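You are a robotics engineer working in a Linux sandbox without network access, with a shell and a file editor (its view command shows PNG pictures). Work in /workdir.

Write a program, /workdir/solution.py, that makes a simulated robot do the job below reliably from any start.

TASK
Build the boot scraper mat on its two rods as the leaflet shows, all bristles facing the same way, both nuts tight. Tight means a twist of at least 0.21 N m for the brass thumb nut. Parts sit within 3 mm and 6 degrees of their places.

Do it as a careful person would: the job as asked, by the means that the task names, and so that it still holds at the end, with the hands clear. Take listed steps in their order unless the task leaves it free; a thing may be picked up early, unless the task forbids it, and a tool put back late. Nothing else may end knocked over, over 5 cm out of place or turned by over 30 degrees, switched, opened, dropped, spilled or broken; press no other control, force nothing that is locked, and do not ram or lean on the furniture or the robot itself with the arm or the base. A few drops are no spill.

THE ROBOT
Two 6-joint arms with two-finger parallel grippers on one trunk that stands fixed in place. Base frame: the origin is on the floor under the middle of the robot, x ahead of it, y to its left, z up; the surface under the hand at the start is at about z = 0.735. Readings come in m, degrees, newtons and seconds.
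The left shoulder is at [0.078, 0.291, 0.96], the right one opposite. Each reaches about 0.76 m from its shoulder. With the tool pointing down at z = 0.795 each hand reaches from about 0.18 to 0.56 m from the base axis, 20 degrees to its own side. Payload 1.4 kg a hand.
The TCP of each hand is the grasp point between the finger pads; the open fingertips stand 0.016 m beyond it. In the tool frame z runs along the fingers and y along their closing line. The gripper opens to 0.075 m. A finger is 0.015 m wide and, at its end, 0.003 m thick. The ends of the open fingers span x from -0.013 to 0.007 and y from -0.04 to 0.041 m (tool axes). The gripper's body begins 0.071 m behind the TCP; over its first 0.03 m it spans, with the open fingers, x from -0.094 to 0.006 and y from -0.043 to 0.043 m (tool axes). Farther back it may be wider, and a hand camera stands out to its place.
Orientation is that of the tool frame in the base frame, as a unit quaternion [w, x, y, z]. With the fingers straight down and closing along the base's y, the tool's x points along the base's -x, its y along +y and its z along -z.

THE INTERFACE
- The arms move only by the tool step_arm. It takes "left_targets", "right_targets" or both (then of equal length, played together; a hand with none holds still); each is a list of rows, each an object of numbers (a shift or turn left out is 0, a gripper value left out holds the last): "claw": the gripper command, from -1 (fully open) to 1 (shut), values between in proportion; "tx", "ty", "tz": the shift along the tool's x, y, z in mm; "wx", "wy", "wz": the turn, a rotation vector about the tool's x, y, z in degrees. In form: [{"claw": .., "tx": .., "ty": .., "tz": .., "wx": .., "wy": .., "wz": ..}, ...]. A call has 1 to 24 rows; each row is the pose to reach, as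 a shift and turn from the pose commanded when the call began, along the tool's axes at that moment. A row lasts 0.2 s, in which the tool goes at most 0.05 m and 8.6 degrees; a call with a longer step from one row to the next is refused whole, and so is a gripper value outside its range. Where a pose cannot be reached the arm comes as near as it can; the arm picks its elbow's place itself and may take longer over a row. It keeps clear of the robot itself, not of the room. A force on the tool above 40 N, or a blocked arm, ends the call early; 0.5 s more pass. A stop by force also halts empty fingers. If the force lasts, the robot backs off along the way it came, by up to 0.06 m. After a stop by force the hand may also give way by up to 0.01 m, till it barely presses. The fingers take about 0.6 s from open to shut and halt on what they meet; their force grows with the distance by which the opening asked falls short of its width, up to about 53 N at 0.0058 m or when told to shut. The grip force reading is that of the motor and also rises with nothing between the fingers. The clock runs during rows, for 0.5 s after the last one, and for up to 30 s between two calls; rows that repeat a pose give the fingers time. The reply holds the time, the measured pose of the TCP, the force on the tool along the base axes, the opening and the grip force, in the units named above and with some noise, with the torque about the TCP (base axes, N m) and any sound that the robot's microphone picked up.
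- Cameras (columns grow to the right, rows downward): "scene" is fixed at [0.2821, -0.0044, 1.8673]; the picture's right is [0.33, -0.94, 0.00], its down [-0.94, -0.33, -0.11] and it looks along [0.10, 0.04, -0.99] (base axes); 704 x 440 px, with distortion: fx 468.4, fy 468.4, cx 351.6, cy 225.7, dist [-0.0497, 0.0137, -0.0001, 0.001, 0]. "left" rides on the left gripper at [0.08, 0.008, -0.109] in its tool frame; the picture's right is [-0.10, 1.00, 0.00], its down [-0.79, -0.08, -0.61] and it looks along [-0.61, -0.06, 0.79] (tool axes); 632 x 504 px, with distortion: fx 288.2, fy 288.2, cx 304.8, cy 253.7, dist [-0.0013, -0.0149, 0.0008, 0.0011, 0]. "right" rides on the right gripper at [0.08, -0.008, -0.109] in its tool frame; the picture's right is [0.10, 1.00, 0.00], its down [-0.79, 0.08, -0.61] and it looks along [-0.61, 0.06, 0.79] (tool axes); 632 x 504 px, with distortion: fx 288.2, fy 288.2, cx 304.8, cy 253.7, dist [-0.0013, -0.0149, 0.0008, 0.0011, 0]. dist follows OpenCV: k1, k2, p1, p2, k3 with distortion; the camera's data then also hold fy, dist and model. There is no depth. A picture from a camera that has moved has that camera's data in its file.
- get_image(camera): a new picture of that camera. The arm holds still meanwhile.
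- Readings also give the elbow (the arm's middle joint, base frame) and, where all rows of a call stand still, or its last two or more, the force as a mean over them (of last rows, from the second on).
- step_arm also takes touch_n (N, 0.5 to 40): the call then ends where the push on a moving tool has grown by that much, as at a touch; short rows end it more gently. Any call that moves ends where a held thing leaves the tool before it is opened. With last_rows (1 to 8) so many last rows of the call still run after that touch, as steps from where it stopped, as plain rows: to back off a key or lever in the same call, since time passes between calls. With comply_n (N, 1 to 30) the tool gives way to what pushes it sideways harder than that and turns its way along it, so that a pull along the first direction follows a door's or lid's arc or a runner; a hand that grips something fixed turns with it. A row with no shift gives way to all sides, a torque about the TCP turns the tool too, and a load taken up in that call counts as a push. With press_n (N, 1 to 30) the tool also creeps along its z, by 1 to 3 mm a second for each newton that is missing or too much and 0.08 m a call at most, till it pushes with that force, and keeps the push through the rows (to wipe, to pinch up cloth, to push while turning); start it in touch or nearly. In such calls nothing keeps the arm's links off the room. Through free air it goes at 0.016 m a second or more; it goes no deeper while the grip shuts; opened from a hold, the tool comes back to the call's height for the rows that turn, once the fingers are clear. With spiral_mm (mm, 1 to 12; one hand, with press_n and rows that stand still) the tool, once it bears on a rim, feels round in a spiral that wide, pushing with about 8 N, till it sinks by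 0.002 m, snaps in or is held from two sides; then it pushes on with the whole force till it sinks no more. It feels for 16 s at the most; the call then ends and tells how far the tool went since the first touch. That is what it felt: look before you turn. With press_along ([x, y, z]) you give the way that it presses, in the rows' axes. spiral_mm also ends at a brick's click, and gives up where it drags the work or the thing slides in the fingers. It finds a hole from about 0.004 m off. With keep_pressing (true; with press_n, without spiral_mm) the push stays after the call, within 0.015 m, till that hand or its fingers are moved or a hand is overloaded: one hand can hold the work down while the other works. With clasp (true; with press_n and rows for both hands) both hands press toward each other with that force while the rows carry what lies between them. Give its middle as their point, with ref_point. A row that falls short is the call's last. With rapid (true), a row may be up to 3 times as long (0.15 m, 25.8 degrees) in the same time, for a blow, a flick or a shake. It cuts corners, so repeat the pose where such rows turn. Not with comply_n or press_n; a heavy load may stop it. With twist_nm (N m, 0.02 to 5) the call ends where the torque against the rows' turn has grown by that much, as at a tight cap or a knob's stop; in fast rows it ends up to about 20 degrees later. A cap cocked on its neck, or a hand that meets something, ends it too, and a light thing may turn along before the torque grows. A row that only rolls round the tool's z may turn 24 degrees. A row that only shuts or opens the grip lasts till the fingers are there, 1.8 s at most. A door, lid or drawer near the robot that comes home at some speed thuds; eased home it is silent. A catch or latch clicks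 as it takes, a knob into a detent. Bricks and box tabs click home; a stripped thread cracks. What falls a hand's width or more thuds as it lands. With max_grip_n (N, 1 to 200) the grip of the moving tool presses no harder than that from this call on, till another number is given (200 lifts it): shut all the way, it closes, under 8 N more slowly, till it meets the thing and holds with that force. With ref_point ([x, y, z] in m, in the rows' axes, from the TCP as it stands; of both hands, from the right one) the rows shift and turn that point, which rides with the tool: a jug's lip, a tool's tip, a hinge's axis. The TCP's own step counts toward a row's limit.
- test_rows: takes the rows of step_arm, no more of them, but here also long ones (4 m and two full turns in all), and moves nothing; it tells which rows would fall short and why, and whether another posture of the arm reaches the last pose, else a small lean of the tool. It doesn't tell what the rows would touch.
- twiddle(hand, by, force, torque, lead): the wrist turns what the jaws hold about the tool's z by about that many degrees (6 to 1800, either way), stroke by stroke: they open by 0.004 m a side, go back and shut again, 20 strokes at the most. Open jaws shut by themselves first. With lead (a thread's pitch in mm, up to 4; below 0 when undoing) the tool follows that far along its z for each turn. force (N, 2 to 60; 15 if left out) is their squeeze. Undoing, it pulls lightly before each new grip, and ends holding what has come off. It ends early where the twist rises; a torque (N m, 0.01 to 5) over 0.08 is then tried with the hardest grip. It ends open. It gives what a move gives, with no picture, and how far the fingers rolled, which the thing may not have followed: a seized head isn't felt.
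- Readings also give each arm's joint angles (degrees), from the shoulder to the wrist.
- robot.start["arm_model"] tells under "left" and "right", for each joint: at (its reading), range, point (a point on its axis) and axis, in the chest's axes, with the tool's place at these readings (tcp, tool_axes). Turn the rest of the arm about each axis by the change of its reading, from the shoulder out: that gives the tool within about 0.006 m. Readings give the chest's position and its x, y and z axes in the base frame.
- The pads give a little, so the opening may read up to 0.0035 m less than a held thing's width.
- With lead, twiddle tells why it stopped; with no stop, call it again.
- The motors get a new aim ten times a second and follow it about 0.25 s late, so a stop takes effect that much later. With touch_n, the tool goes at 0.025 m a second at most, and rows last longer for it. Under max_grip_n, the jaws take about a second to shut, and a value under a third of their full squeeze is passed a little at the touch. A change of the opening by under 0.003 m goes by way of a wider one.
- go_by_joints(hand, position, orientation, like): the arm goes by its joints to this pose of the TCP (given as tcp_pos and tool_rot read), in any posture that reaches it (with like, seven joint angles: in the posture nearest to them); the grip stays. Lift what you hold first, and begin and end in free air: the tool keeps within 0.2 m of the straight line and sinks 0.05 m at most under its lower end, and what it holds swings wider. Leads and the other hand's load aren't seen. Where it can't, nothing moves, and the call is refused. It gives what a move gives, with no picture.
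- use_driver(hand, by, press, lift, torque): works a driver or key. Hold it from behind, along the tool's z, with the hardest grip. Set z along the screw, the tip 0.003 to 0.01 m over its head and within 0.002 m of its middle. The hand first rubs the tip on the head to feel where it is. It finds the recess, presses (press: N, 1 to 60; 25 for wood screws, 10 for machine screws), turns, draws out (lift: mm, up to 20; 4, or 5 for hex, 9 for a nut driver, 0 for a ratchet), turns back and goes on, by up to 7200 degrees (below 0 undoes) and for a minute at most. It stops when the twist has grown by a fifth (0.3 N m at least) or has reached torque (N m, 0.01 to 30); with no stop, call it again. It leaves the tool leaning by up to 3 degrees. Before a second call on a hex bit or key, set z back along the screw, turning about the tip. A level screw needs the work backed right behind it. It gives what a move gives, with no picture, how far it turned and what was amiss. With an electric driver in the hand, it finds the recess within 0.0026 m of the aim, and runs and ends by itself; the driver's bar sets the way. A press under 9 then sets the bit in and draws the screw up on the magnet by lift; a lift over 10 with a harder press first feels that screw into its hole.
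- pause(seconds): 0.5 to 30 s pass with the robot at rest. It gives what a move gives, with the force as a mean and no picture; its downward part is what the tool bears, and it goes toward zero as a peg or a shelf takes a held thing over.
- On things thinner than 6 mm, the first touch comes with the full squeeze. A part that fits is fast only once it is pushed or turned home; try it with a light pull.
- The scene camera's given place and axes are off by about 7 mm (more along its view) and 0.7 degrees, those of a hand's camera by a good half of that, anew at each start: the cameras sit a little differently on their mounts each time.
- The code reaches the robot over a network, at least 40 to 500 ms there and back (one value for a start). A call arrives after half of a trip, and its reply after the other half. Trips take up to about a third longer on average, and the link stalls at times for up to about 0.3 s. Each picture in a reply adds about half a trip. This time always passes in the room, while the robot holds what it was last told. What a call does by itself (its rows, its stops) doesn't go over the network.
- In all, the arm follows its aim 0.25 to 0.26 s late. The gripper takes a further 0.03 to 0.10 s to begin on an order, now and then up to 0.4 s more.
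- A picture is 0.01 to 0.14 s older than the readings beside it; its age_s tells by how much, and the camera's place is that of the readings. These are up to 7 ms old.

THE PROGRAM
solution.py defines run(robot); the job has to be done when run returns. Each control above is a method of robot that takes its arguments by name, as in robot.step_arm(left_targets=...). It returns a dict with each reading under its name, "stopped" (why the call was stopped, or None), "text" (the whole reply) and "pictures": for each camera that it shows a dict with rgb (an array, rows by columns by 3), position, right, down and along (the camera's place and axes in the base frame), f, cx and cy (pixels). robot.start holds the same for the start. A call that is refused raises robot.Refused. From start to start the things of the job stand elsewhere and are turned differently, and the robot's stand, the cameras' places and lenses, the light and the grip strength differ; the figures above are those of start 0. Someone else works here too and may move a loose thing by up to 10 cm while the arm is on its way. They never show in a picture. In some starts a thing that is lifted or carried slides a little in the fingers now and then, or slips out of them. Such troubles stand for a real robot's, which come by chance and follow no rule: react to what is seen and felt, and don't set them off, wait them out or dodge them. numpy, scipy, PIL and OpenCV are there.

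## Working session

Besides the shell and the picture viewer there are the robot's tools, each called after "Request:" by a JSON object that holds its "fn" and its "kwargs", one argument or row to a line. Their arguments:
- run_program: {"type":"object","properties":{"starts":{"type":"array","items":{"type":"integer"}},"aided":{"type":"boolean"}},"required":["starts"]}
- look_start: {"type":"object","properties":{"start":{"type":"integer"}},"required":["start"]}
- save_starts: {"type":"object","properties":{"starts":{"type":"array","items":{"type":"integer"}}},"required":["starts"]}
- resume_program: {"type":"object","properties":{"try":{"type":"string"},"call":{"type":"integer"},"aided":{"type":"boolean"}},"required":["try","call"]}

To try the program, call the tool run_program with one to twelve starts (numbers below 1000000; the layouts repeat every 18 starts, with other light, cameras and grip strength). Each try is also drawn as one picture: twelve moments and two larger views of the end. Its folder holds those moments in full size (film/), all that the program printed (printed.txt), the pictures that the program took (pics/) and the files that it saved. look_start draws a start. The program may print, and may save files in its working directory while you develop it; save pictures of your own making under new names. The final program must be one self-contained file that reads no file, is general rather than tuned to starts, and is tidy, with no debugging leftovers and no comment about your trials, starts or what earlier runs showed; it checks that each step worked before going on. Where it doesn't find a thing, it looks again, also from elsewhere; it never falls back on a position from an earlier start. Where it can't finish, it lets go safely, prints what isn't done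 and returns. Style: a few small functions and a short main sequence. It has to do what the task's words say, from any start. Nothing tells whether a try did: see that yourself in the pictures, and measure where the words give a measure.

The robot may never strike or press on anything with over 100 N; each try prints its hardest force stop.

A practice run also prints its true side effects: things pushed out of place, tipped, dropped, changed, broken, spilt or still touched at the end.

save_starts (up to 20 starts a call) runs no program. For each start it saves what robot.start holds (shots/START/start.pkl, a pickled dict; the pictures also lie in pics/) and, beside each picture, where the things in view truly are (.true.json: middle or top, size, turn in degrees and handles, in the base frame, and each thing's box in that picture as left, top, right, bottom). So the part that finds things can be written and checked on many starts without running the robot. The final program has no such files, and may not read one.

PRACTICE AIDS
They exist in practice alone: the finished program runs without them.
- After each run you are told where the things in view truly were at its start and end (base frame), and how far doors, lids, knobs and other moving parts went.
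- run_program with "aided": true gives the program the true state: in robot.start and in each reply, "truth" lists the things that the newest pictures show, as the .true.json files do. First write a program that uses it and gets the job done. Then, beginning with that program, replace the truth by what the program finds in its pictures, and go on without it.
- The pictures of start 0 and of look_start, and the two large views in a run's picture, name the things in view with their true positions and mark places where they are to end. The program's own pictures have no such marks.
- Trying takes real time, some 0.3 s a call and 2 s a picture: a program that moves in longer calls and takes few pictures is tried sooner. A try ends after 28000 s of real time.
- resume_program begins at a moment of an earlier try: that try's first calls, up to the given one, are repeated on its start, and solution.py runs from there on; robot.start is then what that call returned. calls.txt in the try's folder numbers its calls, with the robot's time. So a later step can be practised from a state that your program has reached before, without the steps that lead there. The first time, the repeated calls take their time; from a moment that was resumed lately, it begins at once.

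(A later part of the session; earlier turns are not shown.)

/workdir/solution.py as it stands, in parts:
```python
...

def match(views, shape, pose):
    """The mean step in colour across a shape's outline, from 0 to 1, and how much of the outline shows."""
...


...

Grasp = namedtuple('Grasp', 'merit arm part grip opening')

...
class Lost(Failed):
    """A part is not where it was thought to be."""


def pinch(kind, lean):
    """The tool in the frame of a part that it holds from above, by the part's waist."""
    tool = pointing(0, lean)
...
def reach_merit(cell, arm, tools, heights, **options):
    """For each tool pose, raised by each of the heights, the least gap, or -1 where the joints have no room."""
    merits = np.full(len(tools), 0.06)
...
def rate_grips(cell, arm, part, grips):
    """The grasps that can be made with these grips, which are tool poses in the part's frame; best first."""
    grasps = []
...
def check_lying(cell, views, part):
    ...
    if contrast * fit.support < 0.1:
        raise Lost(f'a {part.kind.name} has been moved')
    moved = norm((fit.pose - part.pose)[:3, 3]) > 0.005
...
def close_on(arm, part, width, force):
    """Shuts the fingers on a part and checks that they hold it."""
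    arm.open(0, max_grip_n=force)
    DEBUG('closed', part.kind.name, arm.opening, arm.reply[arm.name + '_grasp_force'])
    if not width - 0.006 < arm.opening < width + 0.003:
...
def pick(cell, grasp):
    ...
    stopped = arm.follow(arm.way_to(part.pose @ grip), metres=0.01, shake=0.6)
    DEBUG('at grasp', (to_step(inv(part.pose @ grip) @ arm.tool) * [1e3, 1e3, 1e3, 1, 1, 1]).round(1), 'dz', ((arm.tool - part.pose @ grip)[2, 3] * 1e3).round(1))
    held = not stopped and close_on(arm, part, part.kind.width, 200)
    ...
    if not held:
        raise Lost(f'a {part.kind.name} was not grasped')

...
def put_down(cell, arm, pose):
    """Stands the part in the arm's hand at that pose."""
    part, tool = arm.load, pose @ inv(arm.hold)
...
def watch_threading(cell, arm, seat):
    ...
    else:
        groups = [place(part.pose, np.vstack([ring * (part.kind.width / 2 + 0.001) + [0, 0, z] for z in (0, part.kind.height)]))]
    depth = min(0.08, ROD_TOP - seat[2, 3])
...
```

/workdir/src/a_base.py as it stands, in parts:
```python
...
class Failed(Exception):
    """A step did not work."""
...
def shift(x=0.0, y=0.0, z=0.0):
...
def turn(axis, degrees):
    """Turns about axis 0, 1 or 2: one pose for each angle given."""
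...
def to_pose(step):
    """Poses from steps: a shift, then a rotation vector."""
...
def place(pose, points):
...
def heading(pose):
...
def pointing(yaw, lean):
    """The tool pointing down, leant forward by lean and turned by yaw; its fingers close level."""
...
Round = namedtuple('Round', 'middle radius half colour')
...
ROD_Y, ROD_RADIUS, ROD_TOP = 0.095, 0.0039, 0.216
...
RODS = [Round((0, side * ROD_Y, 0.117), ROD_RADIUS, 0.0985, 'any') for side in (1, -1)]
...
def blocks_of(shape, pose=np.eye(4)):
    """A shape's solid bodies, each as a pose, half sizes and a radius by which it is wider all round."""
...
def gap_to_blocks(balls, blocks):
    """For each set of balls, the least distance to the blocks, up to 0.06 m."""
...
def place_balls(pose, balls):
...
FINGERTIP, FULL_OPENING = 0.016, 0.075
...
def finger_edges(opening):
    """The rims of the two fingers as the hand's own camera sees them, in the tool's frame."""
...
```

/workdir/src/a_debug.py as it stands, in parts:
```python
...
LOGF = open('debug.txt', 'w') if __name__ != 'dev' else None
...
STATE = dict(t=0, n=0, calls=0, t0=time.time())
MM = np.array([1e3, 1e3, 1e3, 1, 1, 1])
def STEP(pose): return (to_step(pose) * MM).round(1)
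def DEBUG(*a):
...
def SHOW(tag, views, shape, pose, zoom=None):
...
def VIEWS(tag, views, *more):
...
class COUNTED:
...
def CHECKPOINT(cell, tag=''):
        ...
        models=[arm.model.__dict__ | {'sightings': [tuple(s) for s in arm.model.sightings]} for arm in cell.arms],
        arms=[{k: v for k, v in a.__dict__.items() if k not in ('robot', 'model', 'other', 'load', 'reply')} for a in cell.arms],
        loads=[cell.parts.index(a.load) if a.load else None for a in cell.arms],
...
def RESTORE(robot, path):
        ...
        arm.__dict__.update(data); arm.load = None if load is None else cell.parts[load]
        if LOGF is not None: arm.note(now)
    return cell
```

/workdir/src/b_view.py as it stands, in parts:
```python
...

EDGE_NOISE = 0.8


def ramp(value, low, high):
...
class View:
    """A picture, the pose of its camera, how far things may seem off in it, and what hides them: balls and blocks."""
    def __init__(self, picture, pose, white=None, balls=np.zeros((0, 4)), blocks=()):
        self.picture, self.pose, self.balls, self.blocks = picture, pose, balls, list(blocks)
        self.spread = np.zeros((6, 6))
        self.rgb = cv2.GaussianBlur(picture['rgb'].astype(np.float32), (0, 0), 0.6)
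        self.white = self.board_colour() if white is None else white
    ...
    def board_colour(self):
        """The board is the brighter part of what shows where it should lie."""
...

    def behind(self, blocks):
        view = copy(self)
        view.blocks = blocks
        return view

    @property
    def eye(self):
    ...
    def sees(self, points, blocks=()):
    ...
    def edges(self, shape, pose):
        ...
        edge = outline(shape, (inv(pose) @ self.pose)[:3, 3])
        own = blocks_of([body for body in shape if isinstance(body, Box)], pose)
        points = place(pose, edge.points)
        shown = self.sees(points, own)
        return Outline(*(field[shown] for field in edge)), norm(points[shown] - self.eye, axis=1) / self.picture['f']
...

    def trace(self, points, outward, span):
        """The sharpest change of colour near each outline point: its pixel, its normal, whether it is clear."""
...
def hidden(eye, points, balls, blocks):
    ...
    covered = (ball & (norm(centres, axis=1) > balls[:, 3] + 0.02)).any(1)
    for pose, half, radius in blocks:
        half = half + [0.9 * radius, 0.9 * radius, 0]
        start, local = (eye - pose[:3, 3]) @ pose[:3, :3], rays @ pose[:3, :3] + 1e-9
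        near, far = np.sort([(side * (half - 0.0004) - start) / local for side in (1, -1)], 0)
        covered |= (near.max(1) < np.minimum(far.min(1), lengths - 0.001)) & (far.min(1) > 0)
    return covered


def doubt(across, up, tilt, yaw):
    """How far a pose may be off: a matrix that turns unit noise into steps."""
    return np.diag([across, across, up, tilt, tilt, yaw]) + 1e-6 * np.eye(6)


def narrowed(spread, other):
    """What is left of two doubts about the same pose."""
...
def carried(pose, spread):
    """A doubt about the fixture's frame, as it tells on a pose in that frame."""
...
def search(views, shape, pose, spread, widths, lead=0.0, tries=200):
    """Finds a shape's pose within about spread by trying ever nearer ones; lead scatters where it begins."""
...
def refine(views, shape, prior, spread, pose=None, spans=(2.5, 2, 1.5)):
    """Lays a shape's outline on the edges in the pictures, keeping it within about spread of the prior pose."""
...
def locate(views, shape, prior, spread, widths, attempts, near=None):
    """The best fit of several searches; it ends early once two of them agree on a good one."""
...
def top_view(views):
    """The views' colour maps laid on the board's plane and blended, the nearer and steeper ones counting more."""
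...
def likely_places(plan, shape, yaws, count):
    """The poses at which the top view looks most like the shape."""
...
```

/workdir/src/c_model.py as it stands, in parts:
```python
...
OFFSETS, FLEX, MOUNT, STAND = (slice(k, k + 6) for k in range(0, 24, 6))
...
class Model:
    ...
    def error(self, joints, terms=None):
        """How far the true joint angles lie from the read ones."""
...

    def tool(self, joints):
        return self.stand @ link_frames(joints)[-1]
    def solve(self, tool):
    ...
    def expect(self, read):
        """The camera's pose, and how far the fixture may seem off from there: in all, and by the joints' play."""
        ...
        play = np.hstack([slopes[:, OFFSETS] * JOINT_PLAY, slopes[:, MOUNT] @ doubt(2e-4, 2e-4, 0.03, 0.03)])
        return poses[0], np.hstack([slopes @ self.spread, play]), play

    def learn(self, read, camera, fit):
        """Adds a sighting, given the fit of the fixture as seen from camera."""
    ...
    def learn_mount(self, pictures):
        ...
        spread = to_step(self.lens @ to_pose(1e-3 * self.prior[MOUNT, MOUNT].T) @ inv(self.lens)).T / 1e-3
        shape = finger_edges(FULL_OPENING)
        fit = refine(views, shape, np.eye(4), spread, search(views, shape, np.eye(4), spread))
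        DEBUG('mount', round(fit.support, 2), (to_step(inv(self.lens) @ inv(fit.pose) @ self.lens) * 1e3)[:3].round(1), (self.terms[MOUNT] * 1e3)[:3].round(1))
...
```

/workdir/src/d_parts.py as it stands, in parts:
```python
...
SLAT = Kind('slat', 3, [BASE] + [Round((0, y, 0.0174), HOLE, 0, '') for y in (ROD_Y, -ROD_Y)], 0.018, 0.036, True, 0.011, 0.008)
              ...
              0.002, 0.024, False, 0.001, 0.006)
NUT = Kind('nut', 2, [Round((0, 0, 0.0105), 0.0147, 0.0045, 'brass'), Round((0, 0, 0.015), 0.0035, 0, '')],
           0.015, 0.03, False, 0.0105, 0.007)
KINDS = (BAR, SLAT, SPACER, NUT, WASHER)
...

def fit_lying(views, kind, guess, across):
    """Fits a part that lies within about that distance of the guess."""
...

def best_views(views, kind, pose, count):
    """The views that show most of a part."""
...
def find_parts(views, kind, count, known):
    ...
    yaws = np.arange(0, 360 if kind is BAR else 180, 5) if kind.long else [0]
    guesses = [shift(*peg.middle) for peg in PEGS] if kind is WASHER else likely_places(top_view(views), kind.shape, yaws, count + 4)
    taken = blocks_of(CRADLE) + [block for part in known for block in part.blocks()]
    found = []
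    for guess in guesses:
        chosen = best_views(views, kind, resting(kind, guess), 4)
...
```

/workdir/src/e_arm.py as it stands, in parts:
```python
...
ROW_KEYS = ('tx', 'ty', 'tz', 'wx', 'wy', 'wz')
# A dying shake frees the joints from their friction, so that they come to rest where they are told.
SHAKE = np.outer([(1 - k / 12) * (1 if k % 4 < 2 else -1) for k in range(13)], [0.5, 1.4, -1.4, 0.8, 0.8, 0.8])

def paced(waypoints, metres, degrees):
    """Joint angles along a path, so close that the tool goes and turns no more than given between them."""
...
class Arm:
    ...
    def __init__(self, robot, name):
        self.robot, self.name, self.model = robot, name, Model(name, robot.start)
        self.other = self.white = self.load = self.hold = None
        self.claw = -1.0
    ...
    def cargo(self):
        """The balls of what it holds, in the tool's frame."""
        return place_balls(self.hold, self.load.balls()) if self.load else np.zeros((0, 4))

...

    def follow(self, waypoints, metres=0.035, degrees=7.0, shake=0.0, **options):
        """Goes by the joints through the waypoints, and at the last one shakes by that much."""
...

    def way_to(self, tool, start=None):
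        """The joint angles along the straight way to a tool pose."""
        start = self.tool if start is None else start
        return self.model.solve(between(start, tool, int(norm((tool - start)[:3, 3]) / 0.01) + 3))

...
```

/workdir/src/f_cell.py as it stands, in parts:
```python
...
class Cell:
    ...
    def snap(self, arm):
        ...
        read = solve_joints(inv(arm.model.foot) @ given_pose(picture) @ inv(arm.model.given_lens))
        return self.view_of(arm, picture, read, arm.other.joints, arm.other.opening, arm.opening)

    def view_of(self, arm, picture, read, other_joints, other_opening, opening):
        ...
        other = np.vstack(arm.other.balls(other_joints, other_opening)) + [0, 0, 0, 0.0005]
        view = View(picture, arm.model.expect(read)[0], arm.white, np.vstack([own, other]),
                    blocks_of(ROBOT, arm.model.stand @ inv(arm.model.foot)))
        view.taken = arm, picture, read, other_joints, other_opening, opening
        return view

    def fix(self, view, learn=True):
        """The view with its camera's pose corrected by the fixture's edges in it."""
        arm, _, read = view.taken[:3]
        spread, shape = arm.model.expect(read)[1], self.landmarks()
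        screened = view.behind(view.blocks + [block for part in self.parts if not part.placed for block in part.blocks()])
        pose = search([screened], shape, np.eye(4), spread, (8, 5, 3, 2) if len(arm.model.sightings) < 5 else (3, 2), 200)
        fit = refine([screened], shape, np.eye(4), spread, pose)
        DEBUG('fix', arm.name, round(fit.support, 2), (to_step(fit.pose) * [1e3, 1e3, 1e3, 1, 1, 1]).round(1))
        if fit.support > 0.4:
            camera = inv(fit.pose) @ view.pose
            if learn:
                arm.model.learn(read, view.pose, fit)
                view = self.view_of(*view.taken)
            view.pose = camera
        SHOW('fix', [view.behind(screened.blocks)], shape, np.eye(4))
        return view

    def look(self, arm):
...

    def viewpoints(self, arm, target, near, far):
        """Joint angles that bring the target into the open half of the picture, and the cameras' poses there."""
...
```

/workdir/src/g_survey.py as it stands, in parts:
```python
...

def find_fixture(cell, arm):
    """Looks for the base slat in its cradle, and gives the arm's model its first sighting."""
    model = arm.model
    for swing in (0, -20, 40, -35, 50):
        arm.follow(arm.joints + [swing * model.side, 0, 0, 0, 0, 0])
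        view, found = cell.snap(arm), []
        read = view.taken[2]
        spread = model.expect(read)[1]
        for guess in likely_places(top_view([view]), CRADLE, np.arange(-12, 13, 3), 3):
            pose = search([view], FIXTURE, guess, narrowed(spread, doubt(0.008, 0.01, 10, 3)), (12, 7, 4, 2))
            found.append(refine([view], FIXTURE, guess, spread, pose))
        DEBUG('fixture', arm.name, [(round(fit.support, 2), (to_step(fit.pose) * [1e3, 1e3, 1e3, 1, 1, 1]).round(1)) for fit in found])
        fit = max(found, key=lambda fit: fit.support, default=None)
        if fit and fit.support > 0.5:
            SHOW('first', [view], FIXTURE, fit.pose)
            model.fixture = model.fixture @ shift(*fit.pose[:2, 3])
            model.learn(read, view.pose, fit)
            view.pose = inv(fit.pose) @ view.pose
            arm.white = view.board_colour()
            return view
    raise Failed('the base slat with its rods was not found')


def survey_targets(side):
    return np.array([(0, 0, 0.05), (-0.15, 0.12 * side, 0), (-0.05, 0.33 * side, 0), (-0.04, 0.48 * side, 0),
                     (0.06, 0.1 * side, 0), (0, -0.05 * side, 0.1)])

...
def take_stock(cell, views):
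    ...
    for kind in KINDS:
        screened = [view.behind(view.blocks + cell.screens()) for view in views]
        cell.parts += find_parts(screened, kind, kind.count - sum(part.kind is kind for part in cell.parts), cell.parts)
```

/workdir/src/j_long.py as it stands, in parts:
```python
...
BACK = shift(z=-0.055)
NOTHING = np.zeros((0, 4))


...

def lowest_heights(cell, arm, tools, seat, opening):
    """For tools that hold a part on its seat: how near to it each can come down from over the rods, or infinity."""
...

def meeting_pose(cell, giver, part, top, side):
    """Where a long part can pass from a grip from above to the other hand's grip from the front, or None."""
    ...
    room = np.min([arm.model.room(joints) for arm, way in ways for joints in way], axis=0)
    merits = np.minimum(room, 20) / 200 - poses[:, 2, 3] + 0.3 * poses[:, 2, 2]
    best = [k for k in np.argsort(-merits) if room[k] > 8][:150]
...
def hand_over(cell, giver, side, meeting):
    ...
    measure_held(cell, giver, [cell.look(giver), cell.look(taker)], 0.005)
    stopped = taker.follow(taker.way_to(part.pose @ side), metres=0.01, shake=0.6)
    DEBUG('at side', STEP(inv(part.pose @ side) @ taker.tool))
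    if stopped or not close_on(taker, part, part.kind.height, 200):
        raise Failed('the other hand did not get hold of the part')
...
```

View /workdir/tmp/a.png

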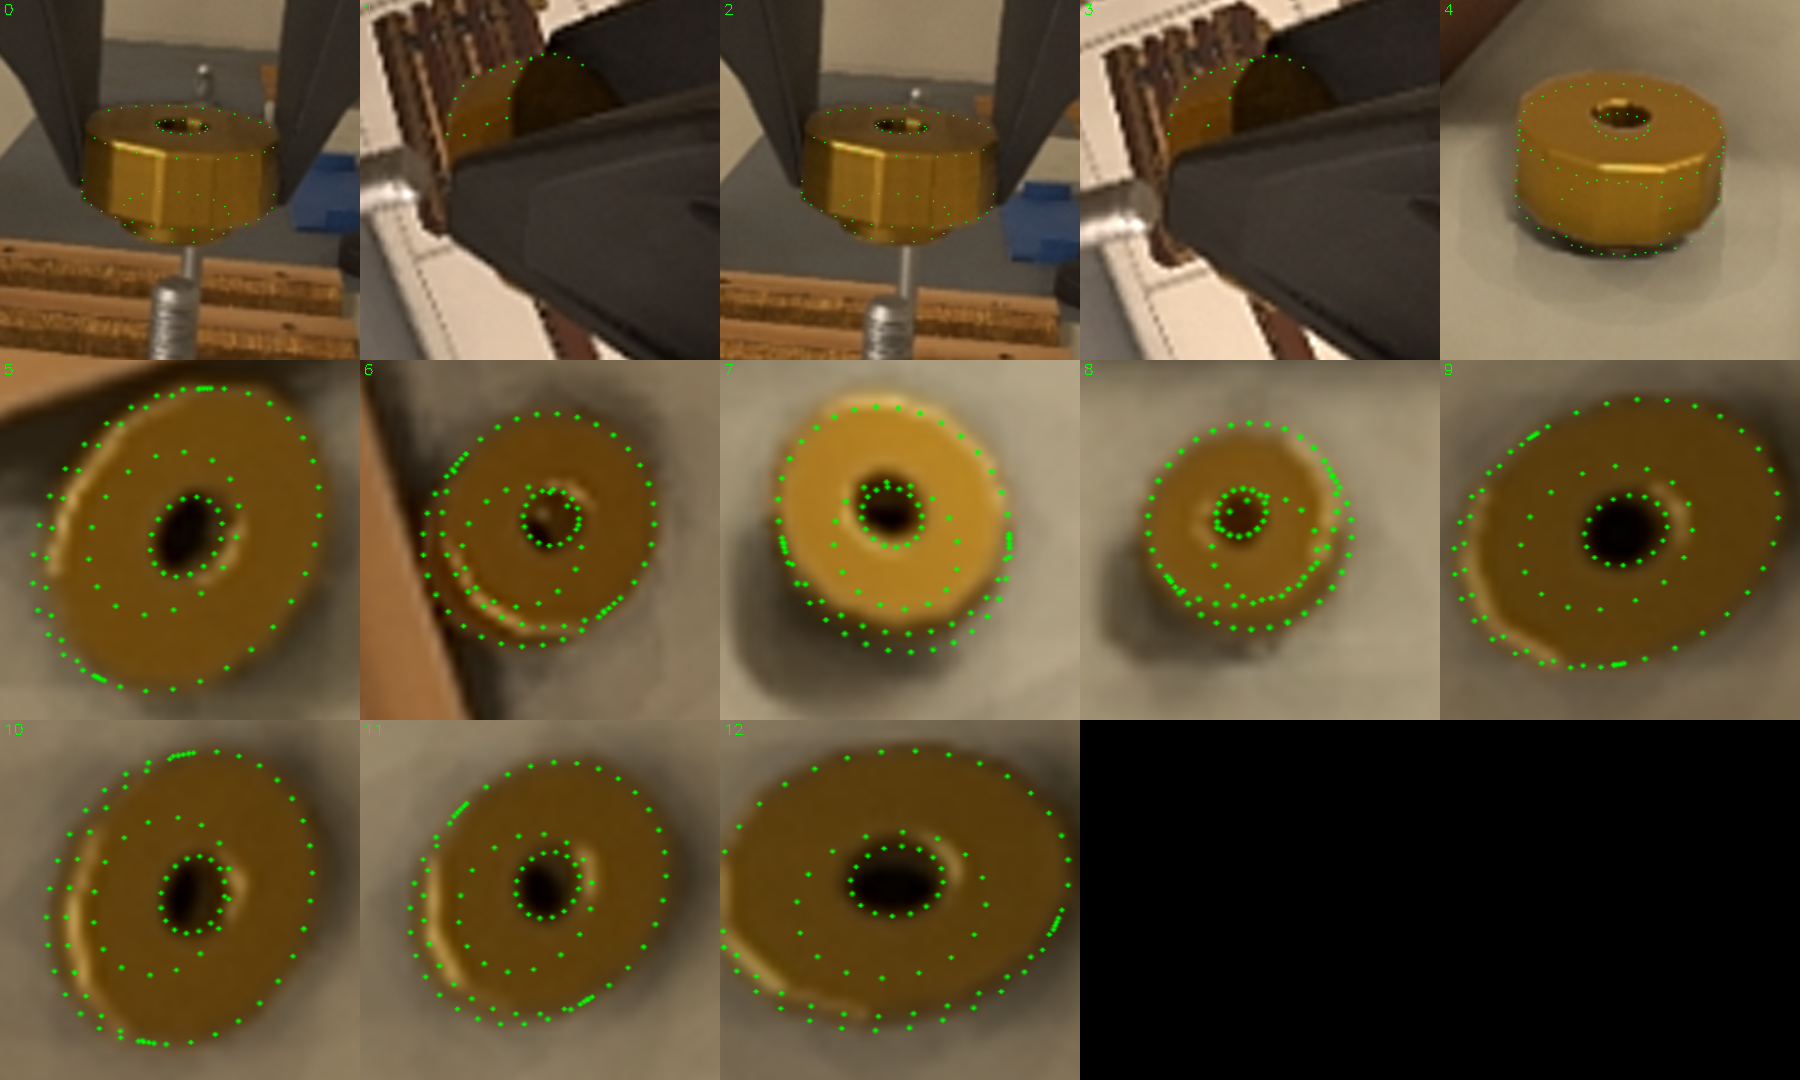

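```bash
cd /workdir && python3 - <<'E'
def sub(p,*pairs):
    s=open(p).read()
    for a,b in pairs:
        assert a in s,(p,a[:60]); s=s.replace(a,b)
    open(p,'w').write(s)
def cut(p,a,b,new):
    s=open(p).read(); i=s.index(a); j=s.index(b,i) if b else len(s); open(p,'w').write(s[:i]+new+s[j:])
B='/workdir/src/b_view.py'
cut(B,"    for pose, half, radius in blocks:\n        half = half + [0.9","def doubt",'''    for pose, half, radius in blocks:
        start, local = (eye - pose[:3, 3]) @ pose[:3, :3], rays @ pose[:3, :3] + 1e-9
        near, far = np.sort([(side * (half + [radius, radius, 0] - 0.0004) - start) / local for side in (1, -1)], 0)
        near, far = near.max(1), far.min(1)
        if radius:
            level = (local[:, :2] ** 2).sum(1)
            nearest = -local[:, :2] @ start[:2] / level
            chord = np.sqrt(np.maximum(nearest ** 2 - (start[:2] @ start[:2] - (radius - 0.0004) ** 2) / level, 0))
            near, far = np.maximum(near, nearest - chord), np.minimum(far, nearest + chord)
        covered |= (near < np.minimum(far, lengths - 0.001)) & (far > 0)
    return covered


''')
sub(B,("        own = blocks_of([body for body in shape if isinstance(body, Box)], pose)\n",""),
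 ("shown = self.sees(points, own)","shown = self.sees(points, blocks_of(shape, pose))"),
 ('''    def behind(self, blocks):
        view = copy(self)
        view.blocks = blocks
        return view
''','''    def but(self, **changes):
        view = copy(self)
        vars(view).update(changes)
        return view

    def behind(self, blocks):
        return self.but(blocks=self.blocks + blocks)

    def corrected(self, fit, floor):
        """The view as it is known after a fit of fixed things; that is no better than floor."""
        return self.but(pose=inv(fit.pose) @ self.pose, spread=widened(fit.spread, doubt(floor, floor, 100 * floor, 100 * floor)))
'''),
 ('''def narrowed(spread, other):''','''def widened(*spreads):
    """The sum of several doubts about the same pose."""
    return np.linalg.cholesky(sum(spread @ spread.T for spread in spreads))


def narrowed(spread, other):'''),
 ('''    def trace(self''','''    def foresee(self, shape, pose, spread):
        """What would be left of a doubt about a shape's pose after fitting it to this view."""
        edge, pixel = self.edges(shape, pose)
        slopes = np.c_[edge.outward, np.radians(np.cross(edge.points, edge.outward))] * (edge.weight / pixel / EDGE_NOISE)[:, None]
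        return np.linalg.cholesky(inv(slopes.T @ slopes + inv(spread @ spread.T)))

    def trace(self'''))
cut(B,"def match(","CELL =","") if "def match(" in open(B).read() else None
C='/workdir/src/c_model.py'
sub(C,("fit = refine(views, shape, np.eye(4), spread, search(views, shape, np.eye(4), spread))","fit = locate(views, finger_edges(FULL_OPENING), np.eye(4), spread, (8, 5, 3, 2), 4)"),
 ("        shape = finger_edges(FULL_OPENING)\n",""),
 ("return poses[0], np.hstack([slopes @ self.spread, play]), play","return poses[0], widened(slopes @ self.spread, play), play"))
D='/workdir/src/d_parts.py'
sub(D,("[Round((0, 0, 0.0105), 0.0147, 0.0045, 'brass'), Round((0, 0, 0.015), 0.0035, 0, '')],\n           0.015, 0.03, False, 0.0105, 0.007)",
 "[Round((0, 0, 0.0096), 0.0145, 0.005, 'brass'), Round((0, 0, 0.0023), 0.008, 0.0023, 'brass'),\n                      Round((0, 0, 0.015), 0.0038, 0, '')], 0.015, 0.0295, False, 0.01, 0.0065)"))
cut(D,"def fit_lying","def best_views",'''def fit_lying(views, kind, guess):
    """Fits a part that lies within about a centimetre of the guess; a washer's guess is its peg."""
    if kind is WASHER:
        return refine(views, kind.shape, guess, doubt(0.0008, 0.0004, 1, 0))
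    rough = np.diag([0.008, 0.008, 0.003, 1.5, 3, 3]) if kind.long else doubt(0.008, 0.001, 1, 0)
    fine = np.diag([0.004, 0.004, 0.001, 0.7, 2, 2]) if kind.long else doubt(0.004, 0.0005, 0.5, 0)
    fits = []
    for bias in (-0.006, 0.006, 0, 0):
        if len(fits) < 2 or max(fit.support for fit in fits) < 0.65:
            pose = search(views, kind.shape, resting(kind, guess, bias), rough, (5, 3, 2), 0.3 * len(fits), 150)
            fits.append(refine(views, kind.shape, resting(kind, pose, bias), fine, pose))
    return max(fits, key=lambda fit: fit.merit)


''')
cut(D,"    found = []\n",None,'''    fits = [fit_lying(best_views(views, kind, resting(kind, guess), 4), kind, resting(kind, guess)) for guess in guesses]
    parts = []
    for fit in sorted(fits, key=lambda fit: -fit.merit):
        part = Part(kind, fit.pose)
        clear = gap_to_blocks(place_balls(part.pose, part.balls()), taken) > -0.45 * min(kind.height, 0.012)
        DEBUG(kind.name, round(fit.merit, 2), round(fit.contrast, 2), round(fit.support, 2), fit.shown.round(), clear, STEP(part.pose))
        if fit.merit > 0.25 and fit.shown.sum() > 20 and clear and len(parts) < count:
            parts.append(part)
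            taken += part.blocks()
    return parts
''')
sub(D,("kind.shape, yaws, count + 4)","kind.shape, yaws, count + 3)"))
E_='/workdir/src/e_arm.py'
cut(E_,"# A dying shake","def paced",'''FRICTION = np.array([0.2, 0.4, 0.48, 0.35, 0.4, 0.27])
NOTHING = np.zeros((0, 4))


''')
cut(E_,"    def follow(","    def way_to",'''    def follow(self, waypoints, metres=0.035, degrees=6.5, **options):
        """Goes by the joints through the waypoints, aiming ahead of each joint by the angle that its friction takes."""
        waypoints = np.atleast_2d(waypoints)
        reads = np.vstack([self.read, paced([self.read, *self.model.reading(waypoints)], metres, degrees)])
        if abs(reads[-1] - reads[-2]).max() > 1.5:
            reads = np.vstack([reads[:-1], reads[-2] + np.outer([0.6, 0.9, 1], reads[-1] - reads[-2])])
        aims, behind = [self.aim], self.read
        for read in reads[1:]:
            behind = np.clip(behind, read - 0.08, read + 0.08)
            aims.append(read + FRICTION * (read - behind) / 0.08)
        return self.send(paced(aims, 0.048, 8.3), **options)

    def settle(self, waypoints, within=0.0015, **options):
        """Goes to a place in free air and corrects until the fingers are within that distance of it."""
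        goal = np.atleast_2d(waypoints)[-1]
        spots = np.vstack([np.zeros((1, 4)), self.cargo()])[:, :3]
        for _ in range(5):
            stopped = self.follow(waypoints, **options)
            if stopped:
                return stopped
            self.aim, waypoints = self.aim + 0.5 * (self.joints - goal), goal
            miss = (place(self.tool, spots) - place(self.model.tool(goal), spots)) * [1, 1, 0.5]
            DEBUG('   settle', (abs(miss).max(0) * [1e3, 1e3, 2e3]).round(1), (self.joints - goal).round(2))
            if norm(miss, axis=1).max() < within:
                break
        return None

''')
sub(E_,("else np.zeros((0, 4))","else NOTHING"),("(tool - start)[:3, 3]) / 0.01) + 3))","(tool - start)[:3, 3]) / 0.015) + 3)[1:])"))
sub(C,('''    def tool(self, joints):''','''    def reading(self, joints):
        return joints - self.error(joints - self.error(joints))

    def tool(self, joints):'''))
F='/workdir/src/f_cell.py'
cut(F,"    def fix(self","    def viewpoints",'''    def fix(self, view, learn=True):
        """The view with its camera's pose corrected by the fixture's edges in it."""
        arm, _, read = view.taken[:3]
        screened = view.behind([block for part in self.parts if not part.placed for block in part.blocks()])
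        widths, attempts = ((8, 5, 3, 2), 10) if len(arm.model.sightings) < 5 else ((3, 2), 2)
        fit = locate([screened], self.landmarks(), np.eye(4), view.spread, widths, attempts)
        DEBUG('fix', arm.name, round(fit.support, 2), round(fit.contrast, 2), fit.shown.round(), STEP(fit.pose), 'sd', (norm(fit.spread, axis=1) * MM).round(1))
        SHOW('fix', [screened], self.landmarks(), fit.pose) if fit.support < 0.6 else None
        if fit.support > 0.6 and learn:
            arm.model.learn(read, view.pose, fit)
            view = self.view_of(*view.taken).but(pose=view.pose)
        return view.corrected(fit, 0.0003) if fit.support > 0.5 else view

    def look(self, arm):
        return self.fix(self.snap(arm))

''')
sub(F,('''        view = View(picture, arm.model.expect(read)[0], arm.white, np.vstack([own, other]),
                    blocks_of(ROBOT, arm.model.stand @ inv(arm.model.foot)))
        view.taken = arm, picture, read, other_joints, other_opening, opening
        return view
''','''        pose, spread, _ = arm.model.expect(read)
        view = View(picture, pose, arm.white, np.vstack([own, other]), blocks_of(ROBOT, arm.model.stand @ inv(arm.model.foot)))
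        return view.but(spread=spread, taken=(arm, picture, read, other_joints, other_opening, opening))
'''),("screened = view.behind([block for part in self.parts if not part.placed for block in part.blocks()])",
"screened = view.behind([block for part in self.parts if not part.placed for block in part.blocks()]).but(spread=EXACT)"))
sub(B,("        self.spread = np.zeros((6, 6))\n","        self.spread = EXACT\n"),("EDGE_NOISE = 0.8\n","EDGE_NOISE = 0.8\nEXACT = np.zeros((6, 6))\n"))
G='/workdir/src/g_survey.py'
cut(G,"def find_fixture","def survey_targets",'''def find_fixture(cell, arm):
    """Looks for the base slat in its cradle, and gives the arm's model its first sighting."""
    home, found = arm.joints, []
    for swing in (0, -15, 20, -30, 40):
        arm.follow(home + [swing * arm.model.side, 0, 0, 0, 0, 0])
        view = cell.snap(arm)
        spread, view.spread = view.spread, EXACT
        for guess, attempts in zip(likely_places(top_view([view]), CRADLE, np.arange(-12, 13, 3), 3), (20, 4, 4)):
            fit = locate([view], FIXTURE, guess, spread, (14, 8, 4, 2), attempts, narrowed(spread, doubt(0.008, 0.014, 10, 4)))
            DEBUG('fixture', arm.name, round(fit.support, 2), round(fit.contrast, 2), fit.shown.round(), STEP(fit.pose))
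            found.append((fit.merit * min(fit.shown[0] / 150, 1), fit, view))
            if found[-1][0] > 0.45:
                break
        merit, fit, view = max(found, key=lambda entry: entry[0], default=(0, None, None))
        if merit > 0.45:
            break
    if merit < 0.3:
        raise Failed('the base slat with its rods was not found')
    SHOW('first', [view], FIXTURE, fit.pose)
    arm.model.fixture = arm.model.fixture @ shift(*fit.pose[:2, 3])
    arm.model.learn(view.taken[2], view.pose, fit)
    arm.white = view.corrected(fit, 0).board_colour()
    return view


''')
sub(G,("[(0, 0, 0.05), (-0.15, 0.12 * side, 0), (-0.05, 0.33 * side, 0), (-0.04, 0.48 * side, 0),\n                     (0.06, 0.1 * side, 0), (0, -0.05 * side, 0.1)]",
 "[(0, 0, 0.05), (-0.15, 0.12 * side, 0), (0.06, 0.1 * side, 0), (0, -0.05 * side, 0.1),\n                     (-0.05, 0.33 * side, 0), (-0.04, 0.48 * side, 0)]"),
 ("view.behind(view.blocks + cell.screens())","view.behind(cell.screens())"))
E
cat > src/h_pick.py <<'E'


# ---------------------------------------------------------------- picking up and putting down

Grasp = namedtuple('Grasp', 'merit arm part grip opening')

PAD_REAR = np.array([(0.007, 0, 0.016), (0.007, 0, -0.02)])
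PAD_FRONT = np.array([(0.007, 0, 0.016), (-0.004, 0, 0.016), (-0.02, 0, 0), (-0.039, 0, -0.02)])
ABOVE, HOVER = 0.075, 0.035
YAWS = np.arange(-180, 180, 10)


class Lost(Failed):
    """A part is not where it was thought to be."""


def pinch(kind, lean):
    """The tool in the frame of a part that it holds from above, by the part's waist."""
    tool = pointing(0, lean)
    edges = [place(tool, edge) for edge in (PAD_REAR, PAD_FRONT)]
    height = edges[0][0, 2] + kind.bite
    return shift(-np.mean([np.interp(height, edge[:, 2], edge[:, 0]) for edge in edges]), 0, kind.waist - height) @ tool


def round_grips(kind, leans):
    return np.array([turn(2, YAWS) @ pinch(kind, lean) for lean in leans]).reshape(-1, 4, 4)


def reach_merit(cell, arm, tools, heights, **options):
    """For each tool pose, raised by each of the heights, the least gap, or -1 where the joints have no room."""
    merits = np.full(len(tools), 0.06)
    for height in heights:
        joints = arm.model.solve(shift(z=height) @ tools)
        room = arm.model.room(joints)
        merits[room < 5] = -1
        alive = merits > 0
        if alive.any():
            gaps = cell.gaps(arm, joints[alive], alone=True, **options)
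            merits[alive] = np.minimum(merits[alive], np.minimum(gaps, room[alive] / 2000))
    return merits


def rate_grips(cell, arm, part, grips):
    """The grasps that can be made with these grips, which are tool poses in the part's frame; best first."""
    grasps = []
    for play, penalty in ((0.018, 0), (0.01, 0.003)):
        opening = part.kind.width + play
        merits = reach_merit(cell, arm, part.pose @ grips, (0.005, 0.025, 0.05, ABOVE), opening=opening, cargo=NOTHING, without=[part])
        grasps += [Grasp(min(merit, 0.007) + 0.1 * merit - penalty, arm, part, grip, opening)
                   for merit, grip in zip(merits, grips) if merit > 0.002]
        if len(grasps) > 3:
            break
    return sorted(grasps, key=lambda grasp: -grasp.merit)


def seeming_pose(cell, arm, part):
    """Where a lying part seems to be from the arm that hovers over it."""
    view = cell.snap(arm).behind(cell.screens(part)).but(spread=EXACT)
    VIEWS('lying', [view], part.kind.name, part.pose)
    spread = np.diag([0.002, 0.002, 0.0015, 0.7, 1, 0.7]) if part.kind.long else doubt(0.0018, 0.0015, 0.7, 0)
    fit = locate([view], part.kind.shape, part.pose, spread, (5, 3, 2), 4)
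    DEBUG('lying', part.kind.name, round(fit.contrast, 2), round(fit.support, 2), fit.shown, STEP(inv(part.pose) @ fit.pose))
    SHOW('lying', [view], part.kind.shape, fit.pose, 0.15 if part.kind.long else 0.04)
    if fit.shown[0] < 8:
        return part.pose
    if fit.support < 0.4 or fit.contrast < 0.15 or norm((fit.pose - part.pose)[:3, 3]) > 0.008:
        raise Lost(f'a {part.kind.name} has been moved')
    return fit.pose


def close_on(arm, part, width, force=200):
    """Shuts the fingers on a part and checks that they hold it."""
    arm.open(0, max_grip_n=force)
    DEBUG('closed', part.kind.name, arm.opening, arm.reply[arm.name + '_grasp_force'])
    if not width - 0.006 < arm.opening < width + 0.003:
        return False
    arm.load, arm.hold, arm.width = part, inv(arm.tool) @ part.pose, arm.opening
    return True


def pick(cell, grasp):
    _, arm, part, grip, opening = grasp
    arm.open(opening)
    cell.travel(arm, arm.model.solve(shift(z=ABOVE) @ part.pose @ grip))
    arm.settle(arm.way_to(shift(z=HOVER) @ part.pose @ grip), 0.003)
    part.pose = seeming_pose(cell, arm, part)
    tool = part.pose @ grip
    stopped = arm.settle(arm.way_to(tool), 0.002, metres=0.01)
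    DEBUG('at grasp', STEP(inv(tool) @ arm.tool), 'dz', ((arm.tool - tool)[2, 3] * 1e3).round(1))
    held = not stopped and close_on(arm, part, part.kind.width)
    if held:
        arm.hold = shift(y=-(arm.hold @ grip)[1, 3]) @ arm.hold
    else:
        arm.open(opening)
    arm.follow(arm.way_to(shift(z=ABOVE) @ tool), metres=0.015)
    if not held:
        raise Lost(f'a {part.kind.name} was not grasped')


def let_go(arm, opening):
    arm.load = None
    arm.open(opening)


def put_down(cell, arm, pose):
    """Stands the part in the arm's hand at that pose."""
    part, tool = arm.load, pose @ inv(arm.hold)
    cell.travel(arm, arm.model.solve(shift(z=ABOVE) @ tool))
    arm.settle(arm.way_to(shift(z=0.02) @ tool), 0.003)
    arm.follow(arm.way_to(shift(z=-0.002) @ tool), metres=0.007)
    let_go(arm, part.kind.width + 0.02)
    part.pose = resting(part.kind, part.pose)
    arm.follow(arm.way_to(shift(z=ABOVE) @ tool), metres=0.015)
E
cat > src/i_thread.py <<'E'


# ---------------------------------------------------------------- onto the rods

OVER_TIP = 0.007
TIPS = [Round((0, rod.middle[1], ROD_TOP - 0.0205), ROD_RADIUS, 0.02, 'any') for rod in RODS]


def over_rod(seat, height=OVER_TIP):
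    return shift(*seat[:2, 3], ROD_TOP + height)


def holes(kind):
    return np.array([(0, ROD_Y, 0), (0, -ROD_Y, 0)]) * kind.long


def looseness(kind, reach):
    """How far a part's pose may be off if its points may be off by reach."""
    return np.diag([reach, reach * (1 + kind.long), reach, (1200 - 700 * kind.long) * reach, 1200 * reach, 500 * reach * kind.long + 1e-6])


def watch(cell, arm, part, pose, helper=None):
    """Puts the arm's camera where it best tells a part's pose, alone or along with a helper's view."""
    joints, cameras = cell.viewpoints(arm, pose[:3, 3], 0.15 + 0.05 * part.kind.long, 0.4)
    free = np.flatnonzero(cell.gaps(arm, joints[:1200]) > 0.02)[:120]
    joints, cameras = np.vstack([arm.joints, joints[free]]), np.vstack([[arm.tool @ arm.model.mount], cameras[free]])
    other, loose, landmarks = np.vstack(arm.other.balls()), looseness(part.kind, 0.004), cell.landmarks()[-12:] + RODS

    def left(view):
        aim = view.behind(blocks_of(part.kind.shape, pose) + cell.part_blocks(part)).foresee(landmarks, np.eye(4), doubt(0.001, 0.001, 0.15, 0.15))
        return widened(view.behind(cell.screens(part)).foresee(part.kind.shape, pose, loose), carried(pose, aim))

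    known, costs = loose if helper is None else left(helper), []
    for angles, camera in zip(joints, cameras):
        alone = left(arm.view.but(pose=camera, balls=np.vstack([other, arm.balls(angles)[1]])))
        both, alone = (norm(spread, axis=1) @ [1, 1, 0.3, 3e-4, 3e-4, 1.6e-3] for spread in (narrowed(alone, known), alone))
        costs.append((both + 0.3 * alone) * (1 + 0.001 * norm(angles - arm.joints)))
    for best in np.argsort(costs)[:6]:
        path = cell.route(arm, joints[best])
        if path is not None:
            DEBUG('watch', arm.name, len(free), best, round(costs[best] * 1e3, 2), round(costs[0] * 1e3, 2), (cameras[best, :3, 3] - pose[:3, 3]).round(2), joints[best].round())
            return arm.follow(path) if best else None
    raise Failed('no place to watch from')


def look_at_rods(cell, arm):
    """A view whose camera is placed by the ends of the rods, as far as they show."""
    view = cell.look(arm)
    screened = view.behind([block for part in cell.parts for block in part.blocks()]).but(spread=EXACT)
    fit = refine([screened], TIPS, np.eye(4), view.spread, spans=(2, 1.5))
    DEBUG('rods', round(fit.support, 2), fit.shown, STEP(fit.pose))
    return view.corrected(fit, 0.0001) if fit.support > 0.5 else view


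def measure_held(cell, arm, views, reach):
    """Finds the held part in the views, within about reach of where it should be, and notes how it is held."""
    part = arm.load
    views = [view.behind(cell.screens(part)) for view in views]
    VIEWS('held', views, part.kind.name, part.pose)
    for reach, widths in ((reach, (3, 2)), (0.008, (8, 5, 3, 2))):
        fit = locate(views, part.kind.shape, part.pose, looseness(part.kind, reach), widths, 5)
        DEBUG('held', part.kind.name, round(fit.contrast, 2), (fit.met / (fit.shown + 1)).round(2), fit.shown.round(), STEP(inv(part.pose) @ fit.pose),
              'sd', (norm(fit.spread, axis=1) * MM).round(1), 'tilt', np.degrees(fit.pose[:2, 2]).round(1))
        SHOW('held', views, part.kind.shape, fit.pose, 0.16 if part.kind.long else 0.04)
        if fit.support > 0.45 and (fit.met > 0.35 * fit.shown - 2).all():
            part.pose, arm.hold = fit.pose, inv(arm.tool) @ fit.pose
            return
    raise Lost(f'the {part.kind.name} is not seen in the hand')


def upright(part, pose):
    """That pose, turned as the part is if that does not matter."""
    return pose if part.kind.long else pose @ turn(2, heading(part.pose))


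def offset_from(part, goal):
    """How far the mouths of a part's holes are from those of the goal pose, across the rods."""
    return norm((place(part.pose, holes(part.kind)) - place(goal, holes(part.kind)))[:, :2], axis=1).max()


def line_up(cell, arm, seat):
    """Brings the held part right over the rods' ends, as both cameras see it."""
    part = arm.load
    for attempt in range(6):
        measure_held(cell, arm, [look_at_rods(cell, arm), look_at_rods(cell, arm.other)], 0.0015 if attempt else 0.003)
        goal = upright(part, over_rod(seat))
        DEBUG('offset', round(offset_from(part, goal) * 1e3, 1), STEP(inv(goal) @ part.pose))
        if offset_from(part, goal) < 0.0008 + 0.00015 * attempt and abs(part.pose[2] - goal[2]) @ [1, 1, 0, 8] < 0.06:
            break
        arm.settle(arm.model.solve(goal @ inv(arm.hold)), 0.0009)
    return goal


def dip(arm, goal, depth):
    """Lowers the held part to that depth below the rods' ends.

    It begins with the shoulder alone: at this height that is straight down, and the other joints stay put."""
    radius = norm((inv(arm.model.stand) @ arm.load.pose)[:2, 3]) - 0.02
    entered = arm.joints + [0, np.degrees((arm.load.pose[2, 3] - ROD_TOP + 0.005) / radius), 0, 0, 0, 0]
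    return arm.follow([entered, arm.model.solve(shift(z=-OVER_TIP - depth) @ goal @ inv(arm.hold))], metres=0.003)


def lowest_heights(cell, arm, tools, seat, opening):
    """For tools that hold a part on its seat: how near to it each can come down from over the rods, or infinity."""
    heights, going = np.full(len(tools), np.inf), np.arange(len(tools))
    top = ROD_TOP - seat[2, 3]
    for height in np.r_[top + 0.035, top + 0.015, np.arange(0, top - 0.008, 0.004)[::-1]]:
        if len(going):
            merits = reach_merit(cell, arm, tools[going], [height], opening=opening, cargo=NOTHING)
            going = going[merits > 0.002]
            heights[going] = height if height < top else np.inf
    return heights
E
python3 - <<'E'
exec(open('/workdir/tmp/ed.py').read()) if 0 else None
open('/workdir/tmp/ed.py','w').write('''
def sub(p,*pairs):
    p='/workdir/src/'+p if '/' not in p else p
    s=open(p).read()
    for a,b in pairs:
        assert a in s,(p,a[:70]); s=s.replace(a,b)
    open(p,'w').write(s)
def cut(p,a,b,new):
    p='/workdir/src/'+p if '/' not in p else p
    s=open(p).read(); i=s.index(a); j=s.index(b,i) if b else len(s); open(p,'w').write(s[:i]+new+s[j:])
''')
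exec(open('/workdir/tmp/ed.py').read())
cut('j_long.py','def lowest_heights','def meeting_pose','')
sub('j_long.py',("NOTHING = np.zeros((0, 4))\n",""),("metres=0.01, shake=0.6)","metres=0.01)"),("part.kind.height, 200)","part.kind.height)"),
 ("- poses[:, 2, 3] + 0.3 * poses[:, 2, 2]","- poses[:, 2, 3] + 0.3 * poses[:, 2, 2] - 0.3 * norm(poses[:, :2, 3] - part.pose[:2, 3], axis=1)"),("0.005)\n    stopped","0.003)\n    stopped"))
sub('e_arm.py',("self.other = self.white = self.load = self.hold = None","self.other = self.white = self.view = self.load = self.hold = self.width = None"))
sub('f_cell.py',("        return self.view_of(arm, picture, read, arm.other.joints, arm.other.opening, arm.opening)\n","        arm.view = self.view_of(arm, picture, read, arm.other.joints, arm.other.opening, arm.opening)\n        return arm.view\n"))
sub('a_debug.py',("'load', 'reply')}","'load', 'reply', 'view')}"),("        if LOGF is not None: arm.note(now)\n","        if LOGF is not None: arm.note(now)\n        arm.view = View(state['pictures'][arm.name], np.eye(4), arm.white)\n"),("        loads=[","        pictures={a.name: a.view.picture for a in cell.arms}, loads=["))
E
cat > tmp/x3.py <<'E'


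def both(cell, arm): return [look_at_rods(cell, arm), look_at_rods(cell, arm.other)]


def try_long(cell, kind, z):
    seat = shift(z=z)
    grasp, side, meeting = plan_long(cell, kind, seat)
    DEBUG('plan', grasp.arm.name, grasp.merit, STEP(grasp.grip), STEP(side), STEP(meeting))
    cell.park(grasp.arm.other)
    pick(cell, grasp)
    hand_over(cell, grasp.arm, side, meeting)
    arm, part = grasp.arm.other, grasp.part
    CHECKPOINT(cell, 'handed')
    cell.travel(arm, arm.model.solve(over_rod(seat, 0.025) @ inv(arm.hold)), settle=True)
    watch(cell, arm.other, part, part.pose, cell.snap(arm))
    for attempt in range(3):
        goal = line_up(cell, arm, seat)
        dip(arm, goal, 0.018)
        DEBUG('after dip', STEP(inv(goal) @ part.pose))
        measure_held(cell, arm, both(cell, arm), 0.002)
        DEBUG('seen', STEP(inv(goal) @ part.pose))
        if part.pose[2, 3] < ROD_TOP - 0.006:
            break
        arm.settle(arm.model.solve(goal @ inv(arm.hold)))
    else:
        raise Failed('not on')
    tool = seat @ inv(arm.hold)
    height = min(lowest_heights(cell, arm, tool[None], seat, kind.height + 0.008)[0], part.pose[2, 3] - z)
    DEBUG('height', height)
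    low = shift(z=height) @ tool
    arm.follow(arm.way_to(low, shift(z=part.pose[2, 3] - z) @ tool), metres=0.01)
    DEBUG('low', STEP(inv(seat) @ part.pose))
    measure_held(cell, arm, both(cell, arm), 0.003)
    let_go(arm, kind.height + 0.008)
    arm.follow(arm.way_to(low @ BACK, low), metres=0.01)
    part.pose = seat
    views = [view.behind(cell.screens(part)) for view in both(cell, arm)]
    VIEWS('seated', views, kind.name, seat)
    fit = locate(views, kind.shape, seat, doubt(0.001, 0.003, 1, 0.3), (5, 3, 2), 3)
    SHOW('seated', views, kind.shape, fit.pose, 0.16)
    DEBUG('seated', fit.support, STEP(inv(seat) @ fit.pose))
    part.placed = True
    print(kind.name, 'on', round(fit.support, 2), STEP(inv(seat) @ fit.pose))


def nut_test(cell):
    arm, seat = cell.arms[1], shift(0, -ROD_Y, 0.204)
    grasp = max((g for p in cell.loose(NUT) for g in rate_grips(cell, arm, p, round_grips(NUT, [42]))[:1]), key=lambda g: g.merit)
    cell.park(arm.other)
    pick(cell, grasp)
    part = grasp.part
    yaws = np.arange(-180, 180, 5)
    grip = pinch(NUT, 42)
    part.pose = part.pose @ grasp.grip @ inv(grip); arm.hold = inv(arm.tool) @ part.pose
    ok = arm.model.room(arm.model.solve(over_rod(seat) @ turn(2, yaws) @ inv(arm.hold))) > 10
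    first, last = yaws[ok].max(), yaws[ok].min()
    DEBUG('yaws', first, last)
    cell.travel(arm, arm.model.solve(over_rod(seat, 0.02) @ turn(2, first) @ inv(arm.hold)), settle=True)
    watch(cell, arm.other, part, part.pose, cell.snap(arm))
    goal = line_up(cell, arm, seat)
    CHECKPOINT(cell, 'nut lined up')
    def see(tag):
        DEBUG(tag, 'read', STEP(inv(over_rod(seat, 0)) @ part.pose))
        measure_held(cell, arm, both(cell, arm), 0.002)
        DEBUG(tag, 'seen', STEP(inv(over_rod(seat, 0)) @ part.pose))
    dip(arm, goal, 0.014)
    see('dipped')
    for a, b in ((first, first - 60), (first - 60, last)):
        arm.follow(arm.model.solve(over_rod(seat, -0.014) @ turn(2, np.linspace(a, b, 12)) @ inv(arm.hold)))
        see('turned')
    arm.follow(arm.model.solve(over_rod(seat, 0.006) @ turn(2, last) @ inv(arm.hold)), metres=0.003)
    see('pulled')


def run(robot):
    cell = Cell(COUNTED(robot))
    views = calibrate(cell)
    VIEWS('survey', views)
    take_stock(cell, views)
    del views
    CHECKPOINT(cell, 'survey')
    x, y = (cell.arms[0].model.fixture @ to_pose(cell.arms[0].model.terms[STAND]))[:2, 3]
    print([sum(p.kind is k for p in cell.parts) for k in KINDS], x, y)
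    if abs(x - 0.476) < 0.02 and abs(y + 0.035) < 0.02:
        nut_test(cell)
    else:
        try_long(cell, BAR, 0.018)
        try_long(cell, SLAT, 0.04)
E
tmp/mk.sh tmp/x3.py; cat > tmp/t10.py <<'E'
from fake import *
import dev; STATE['loud']=1
V,=loadviews(glob.glob(f'runs/008_start17/w*survey.pkl')[0],doubt(.0006,.0006,.08,.08))
cell=fake_cell(17); cell.parts=[]; cell.unseen=[]; t=time.time(); take_stock(cell,V); print(time.time()-t)
for a in cell.arms: a.view=V[0]
arm=cell.arms[1]; part=cell.loose(BAR)[0]; seat=shift(z=.018); side=side_grips(BAR)[77]
cell.park(arm.other); arm.load=part; arm.hold=inv(side); arm.follow(arm.model.solve(over_rod(seat)@side)); arm.opening=.022
t=time.time(); watch(cell,arm.other,part,part.pose,V[0].but(pose=arm.tool@arm.model.mount,balls=np.vstack(arm.balls()))); print(time.time()-t)
E
python3 tmp/t10.py 2>&1 | cut -c1-150 | tail -42
```

```text
1534 solution.py
[0 0s c10] bristle bar 0.62 0.68 0.91 [105. 117.  97.  99.] True [-34.7 213.8   0.3   0.9  -0.6  90. ]
[0 0s c10] bristle bar 0.52 0.67 0.78 [ 99. 102.  89. 108.] True [-34.9 290.2   0.2   0.3  -0.   90.1]
[0 0s c10] bristle bar 0.48 0.6 0.8 [110. 101.  52.  99.] True [-38.8 431.9 -11.3   0.9   1.1 -89.2]
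[0 0s c10] bristle bar 0.1 0.3 0.34 [112. 103. 110. 112.] False [-32.3 177.3  -0.6  -0.9  -0.3 -90. ]
[0 0s c10] bristle bar 0.05 0.19 0.24 [ 99. 112.  97. 110.] False [-39.6 468.2 -13.4   0.4   0.3  91. ]
[0 0s c10] bristle bar 0.02 0.06 0.34 [ 98. 101. 101.  13.] True [257.5 697.8 -10.4   0.5  -0.9 174.3]
[0 0s c16] slat 0.77 0.81 0.95 [89. 71. 89. 89.] True [  -6.4 -422.7   -4.1    6.2   -8.   104.7]
[0 0s c16] slat 0.73 0.76 0.97 [74. 87. 87. 81.] True [ -34.8 -209.7   -0.1    0.3   -0.    90.1]
[0 0s c16] slat 0.68 0.71 0.96 [89. 73. 87. 82.] True [ -34.9 -278.9   -0.2    0.9   -0.6   90. ]
[0 0s c16] slat 0.12 0.33 0.37 [89. 85. 87. 86.] False [ 100.7 -210.    -0.4    0.7   -0.1   89.6]
[0 0s c16] slat 0.06 0.24 0.26 [89. 68. 87. 87.] False [ -35.5 -242.8   -1.    -0.9   -1.2   72.7]
[0 0s c16] slat 0.06 0.15 0.37 [89. 87. 87. 87.] False [ 152.2 -194.1   -3.2    3.     1.3   99.1]
[0 0s c23] spacer 0.81 0.89 0.91 [66. 66. 66. 66.] True [59.6 46.5 -0.1  0.2 -0.1  0. ]
[0 0s c23] spacer 0.74 0.81 0.91 [66. 66. 66. 66.] True [54.6 -1.4 -0.   0.  -0.  -0. ]
[0 0s c23] spacer 0.69 0.82 0.84 [66. 66. 66. 66.] True [-89.7 -27.5  -0.    0.    0.    0. ]
[0 0s c23] spacer 0.68 0.72 0.94 [65. 66. 66. 66.] True [-178.  -161.9    0.2    0.1   -0.1   -0. ]
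[0 0s c23] spacer 0.65 0.74 0.87 [66. 66. 66. 66.] True [-61.   36.3   0.2   0.1  -0.2   0. ]
[0 0s c23] spacer 0.58 0.7 0.82 [66. 66. 66. 66.] True [-86.9  90.    0.3   0.1  -0.1   0. ]
[0 0s c23] spacer 0.54 0.61 0.88 [66. 66. 66. 66.] True [-175.    79.3    0.4    0.1   -0.1    0. ]
[0 0s c23] spacer 0.39 0.44 0.89 [66. 66. 66. 66.] True [-158.  -332.     0.2    0.1   -0.     0. ]
[0 0s c23] spacer 0.05 0.32 0.17 [66. 43. 66. 66.] True [152.2 458.1 -12.    0.    0.    0. ]
[0 0s c23] spacer 0.03 0.15 0.21 [66. 66. 66.  0.] True [121.9 554.4 -11.9   0.   -0.   -0. ]
[0 0s c23] spacer 0.03 0.14 0.22 [66. 66. 66.  0.] True [125.9 554.5 -11.9   0.   -0.    0. ]
[0 0s c26] nut 0.76 0.84 0.9 [61. 62. 61. 62.] True [ -90.1 -143.8    0.1    0.1    0.    -0. ]
[0 0s c26] nut 0.7 0.82 0.85 [62. 62. 62. 62.] True [-150.5 -108.9    0.1   -0.1   -0.     0. ]
[0 0s c26] washer 0.45 0.64 0.71 [48. 48. 48. 48.] True [-154.7  141.9   12.2   -0.    -0.1   -0. ]
[0 0s c26] washer 0.31 0.55 0.57 [48. 48. 48. 48.] True [-89.8 142.2  12.2   0.    0.1   0. ]
15.213040351867676
[0 0s c31] watch left 120 68 2.6 14.88 [-0.09  0.14  0.23] [-35.  35. -52.  72.  10.  75.]
2.6898341178894043
```

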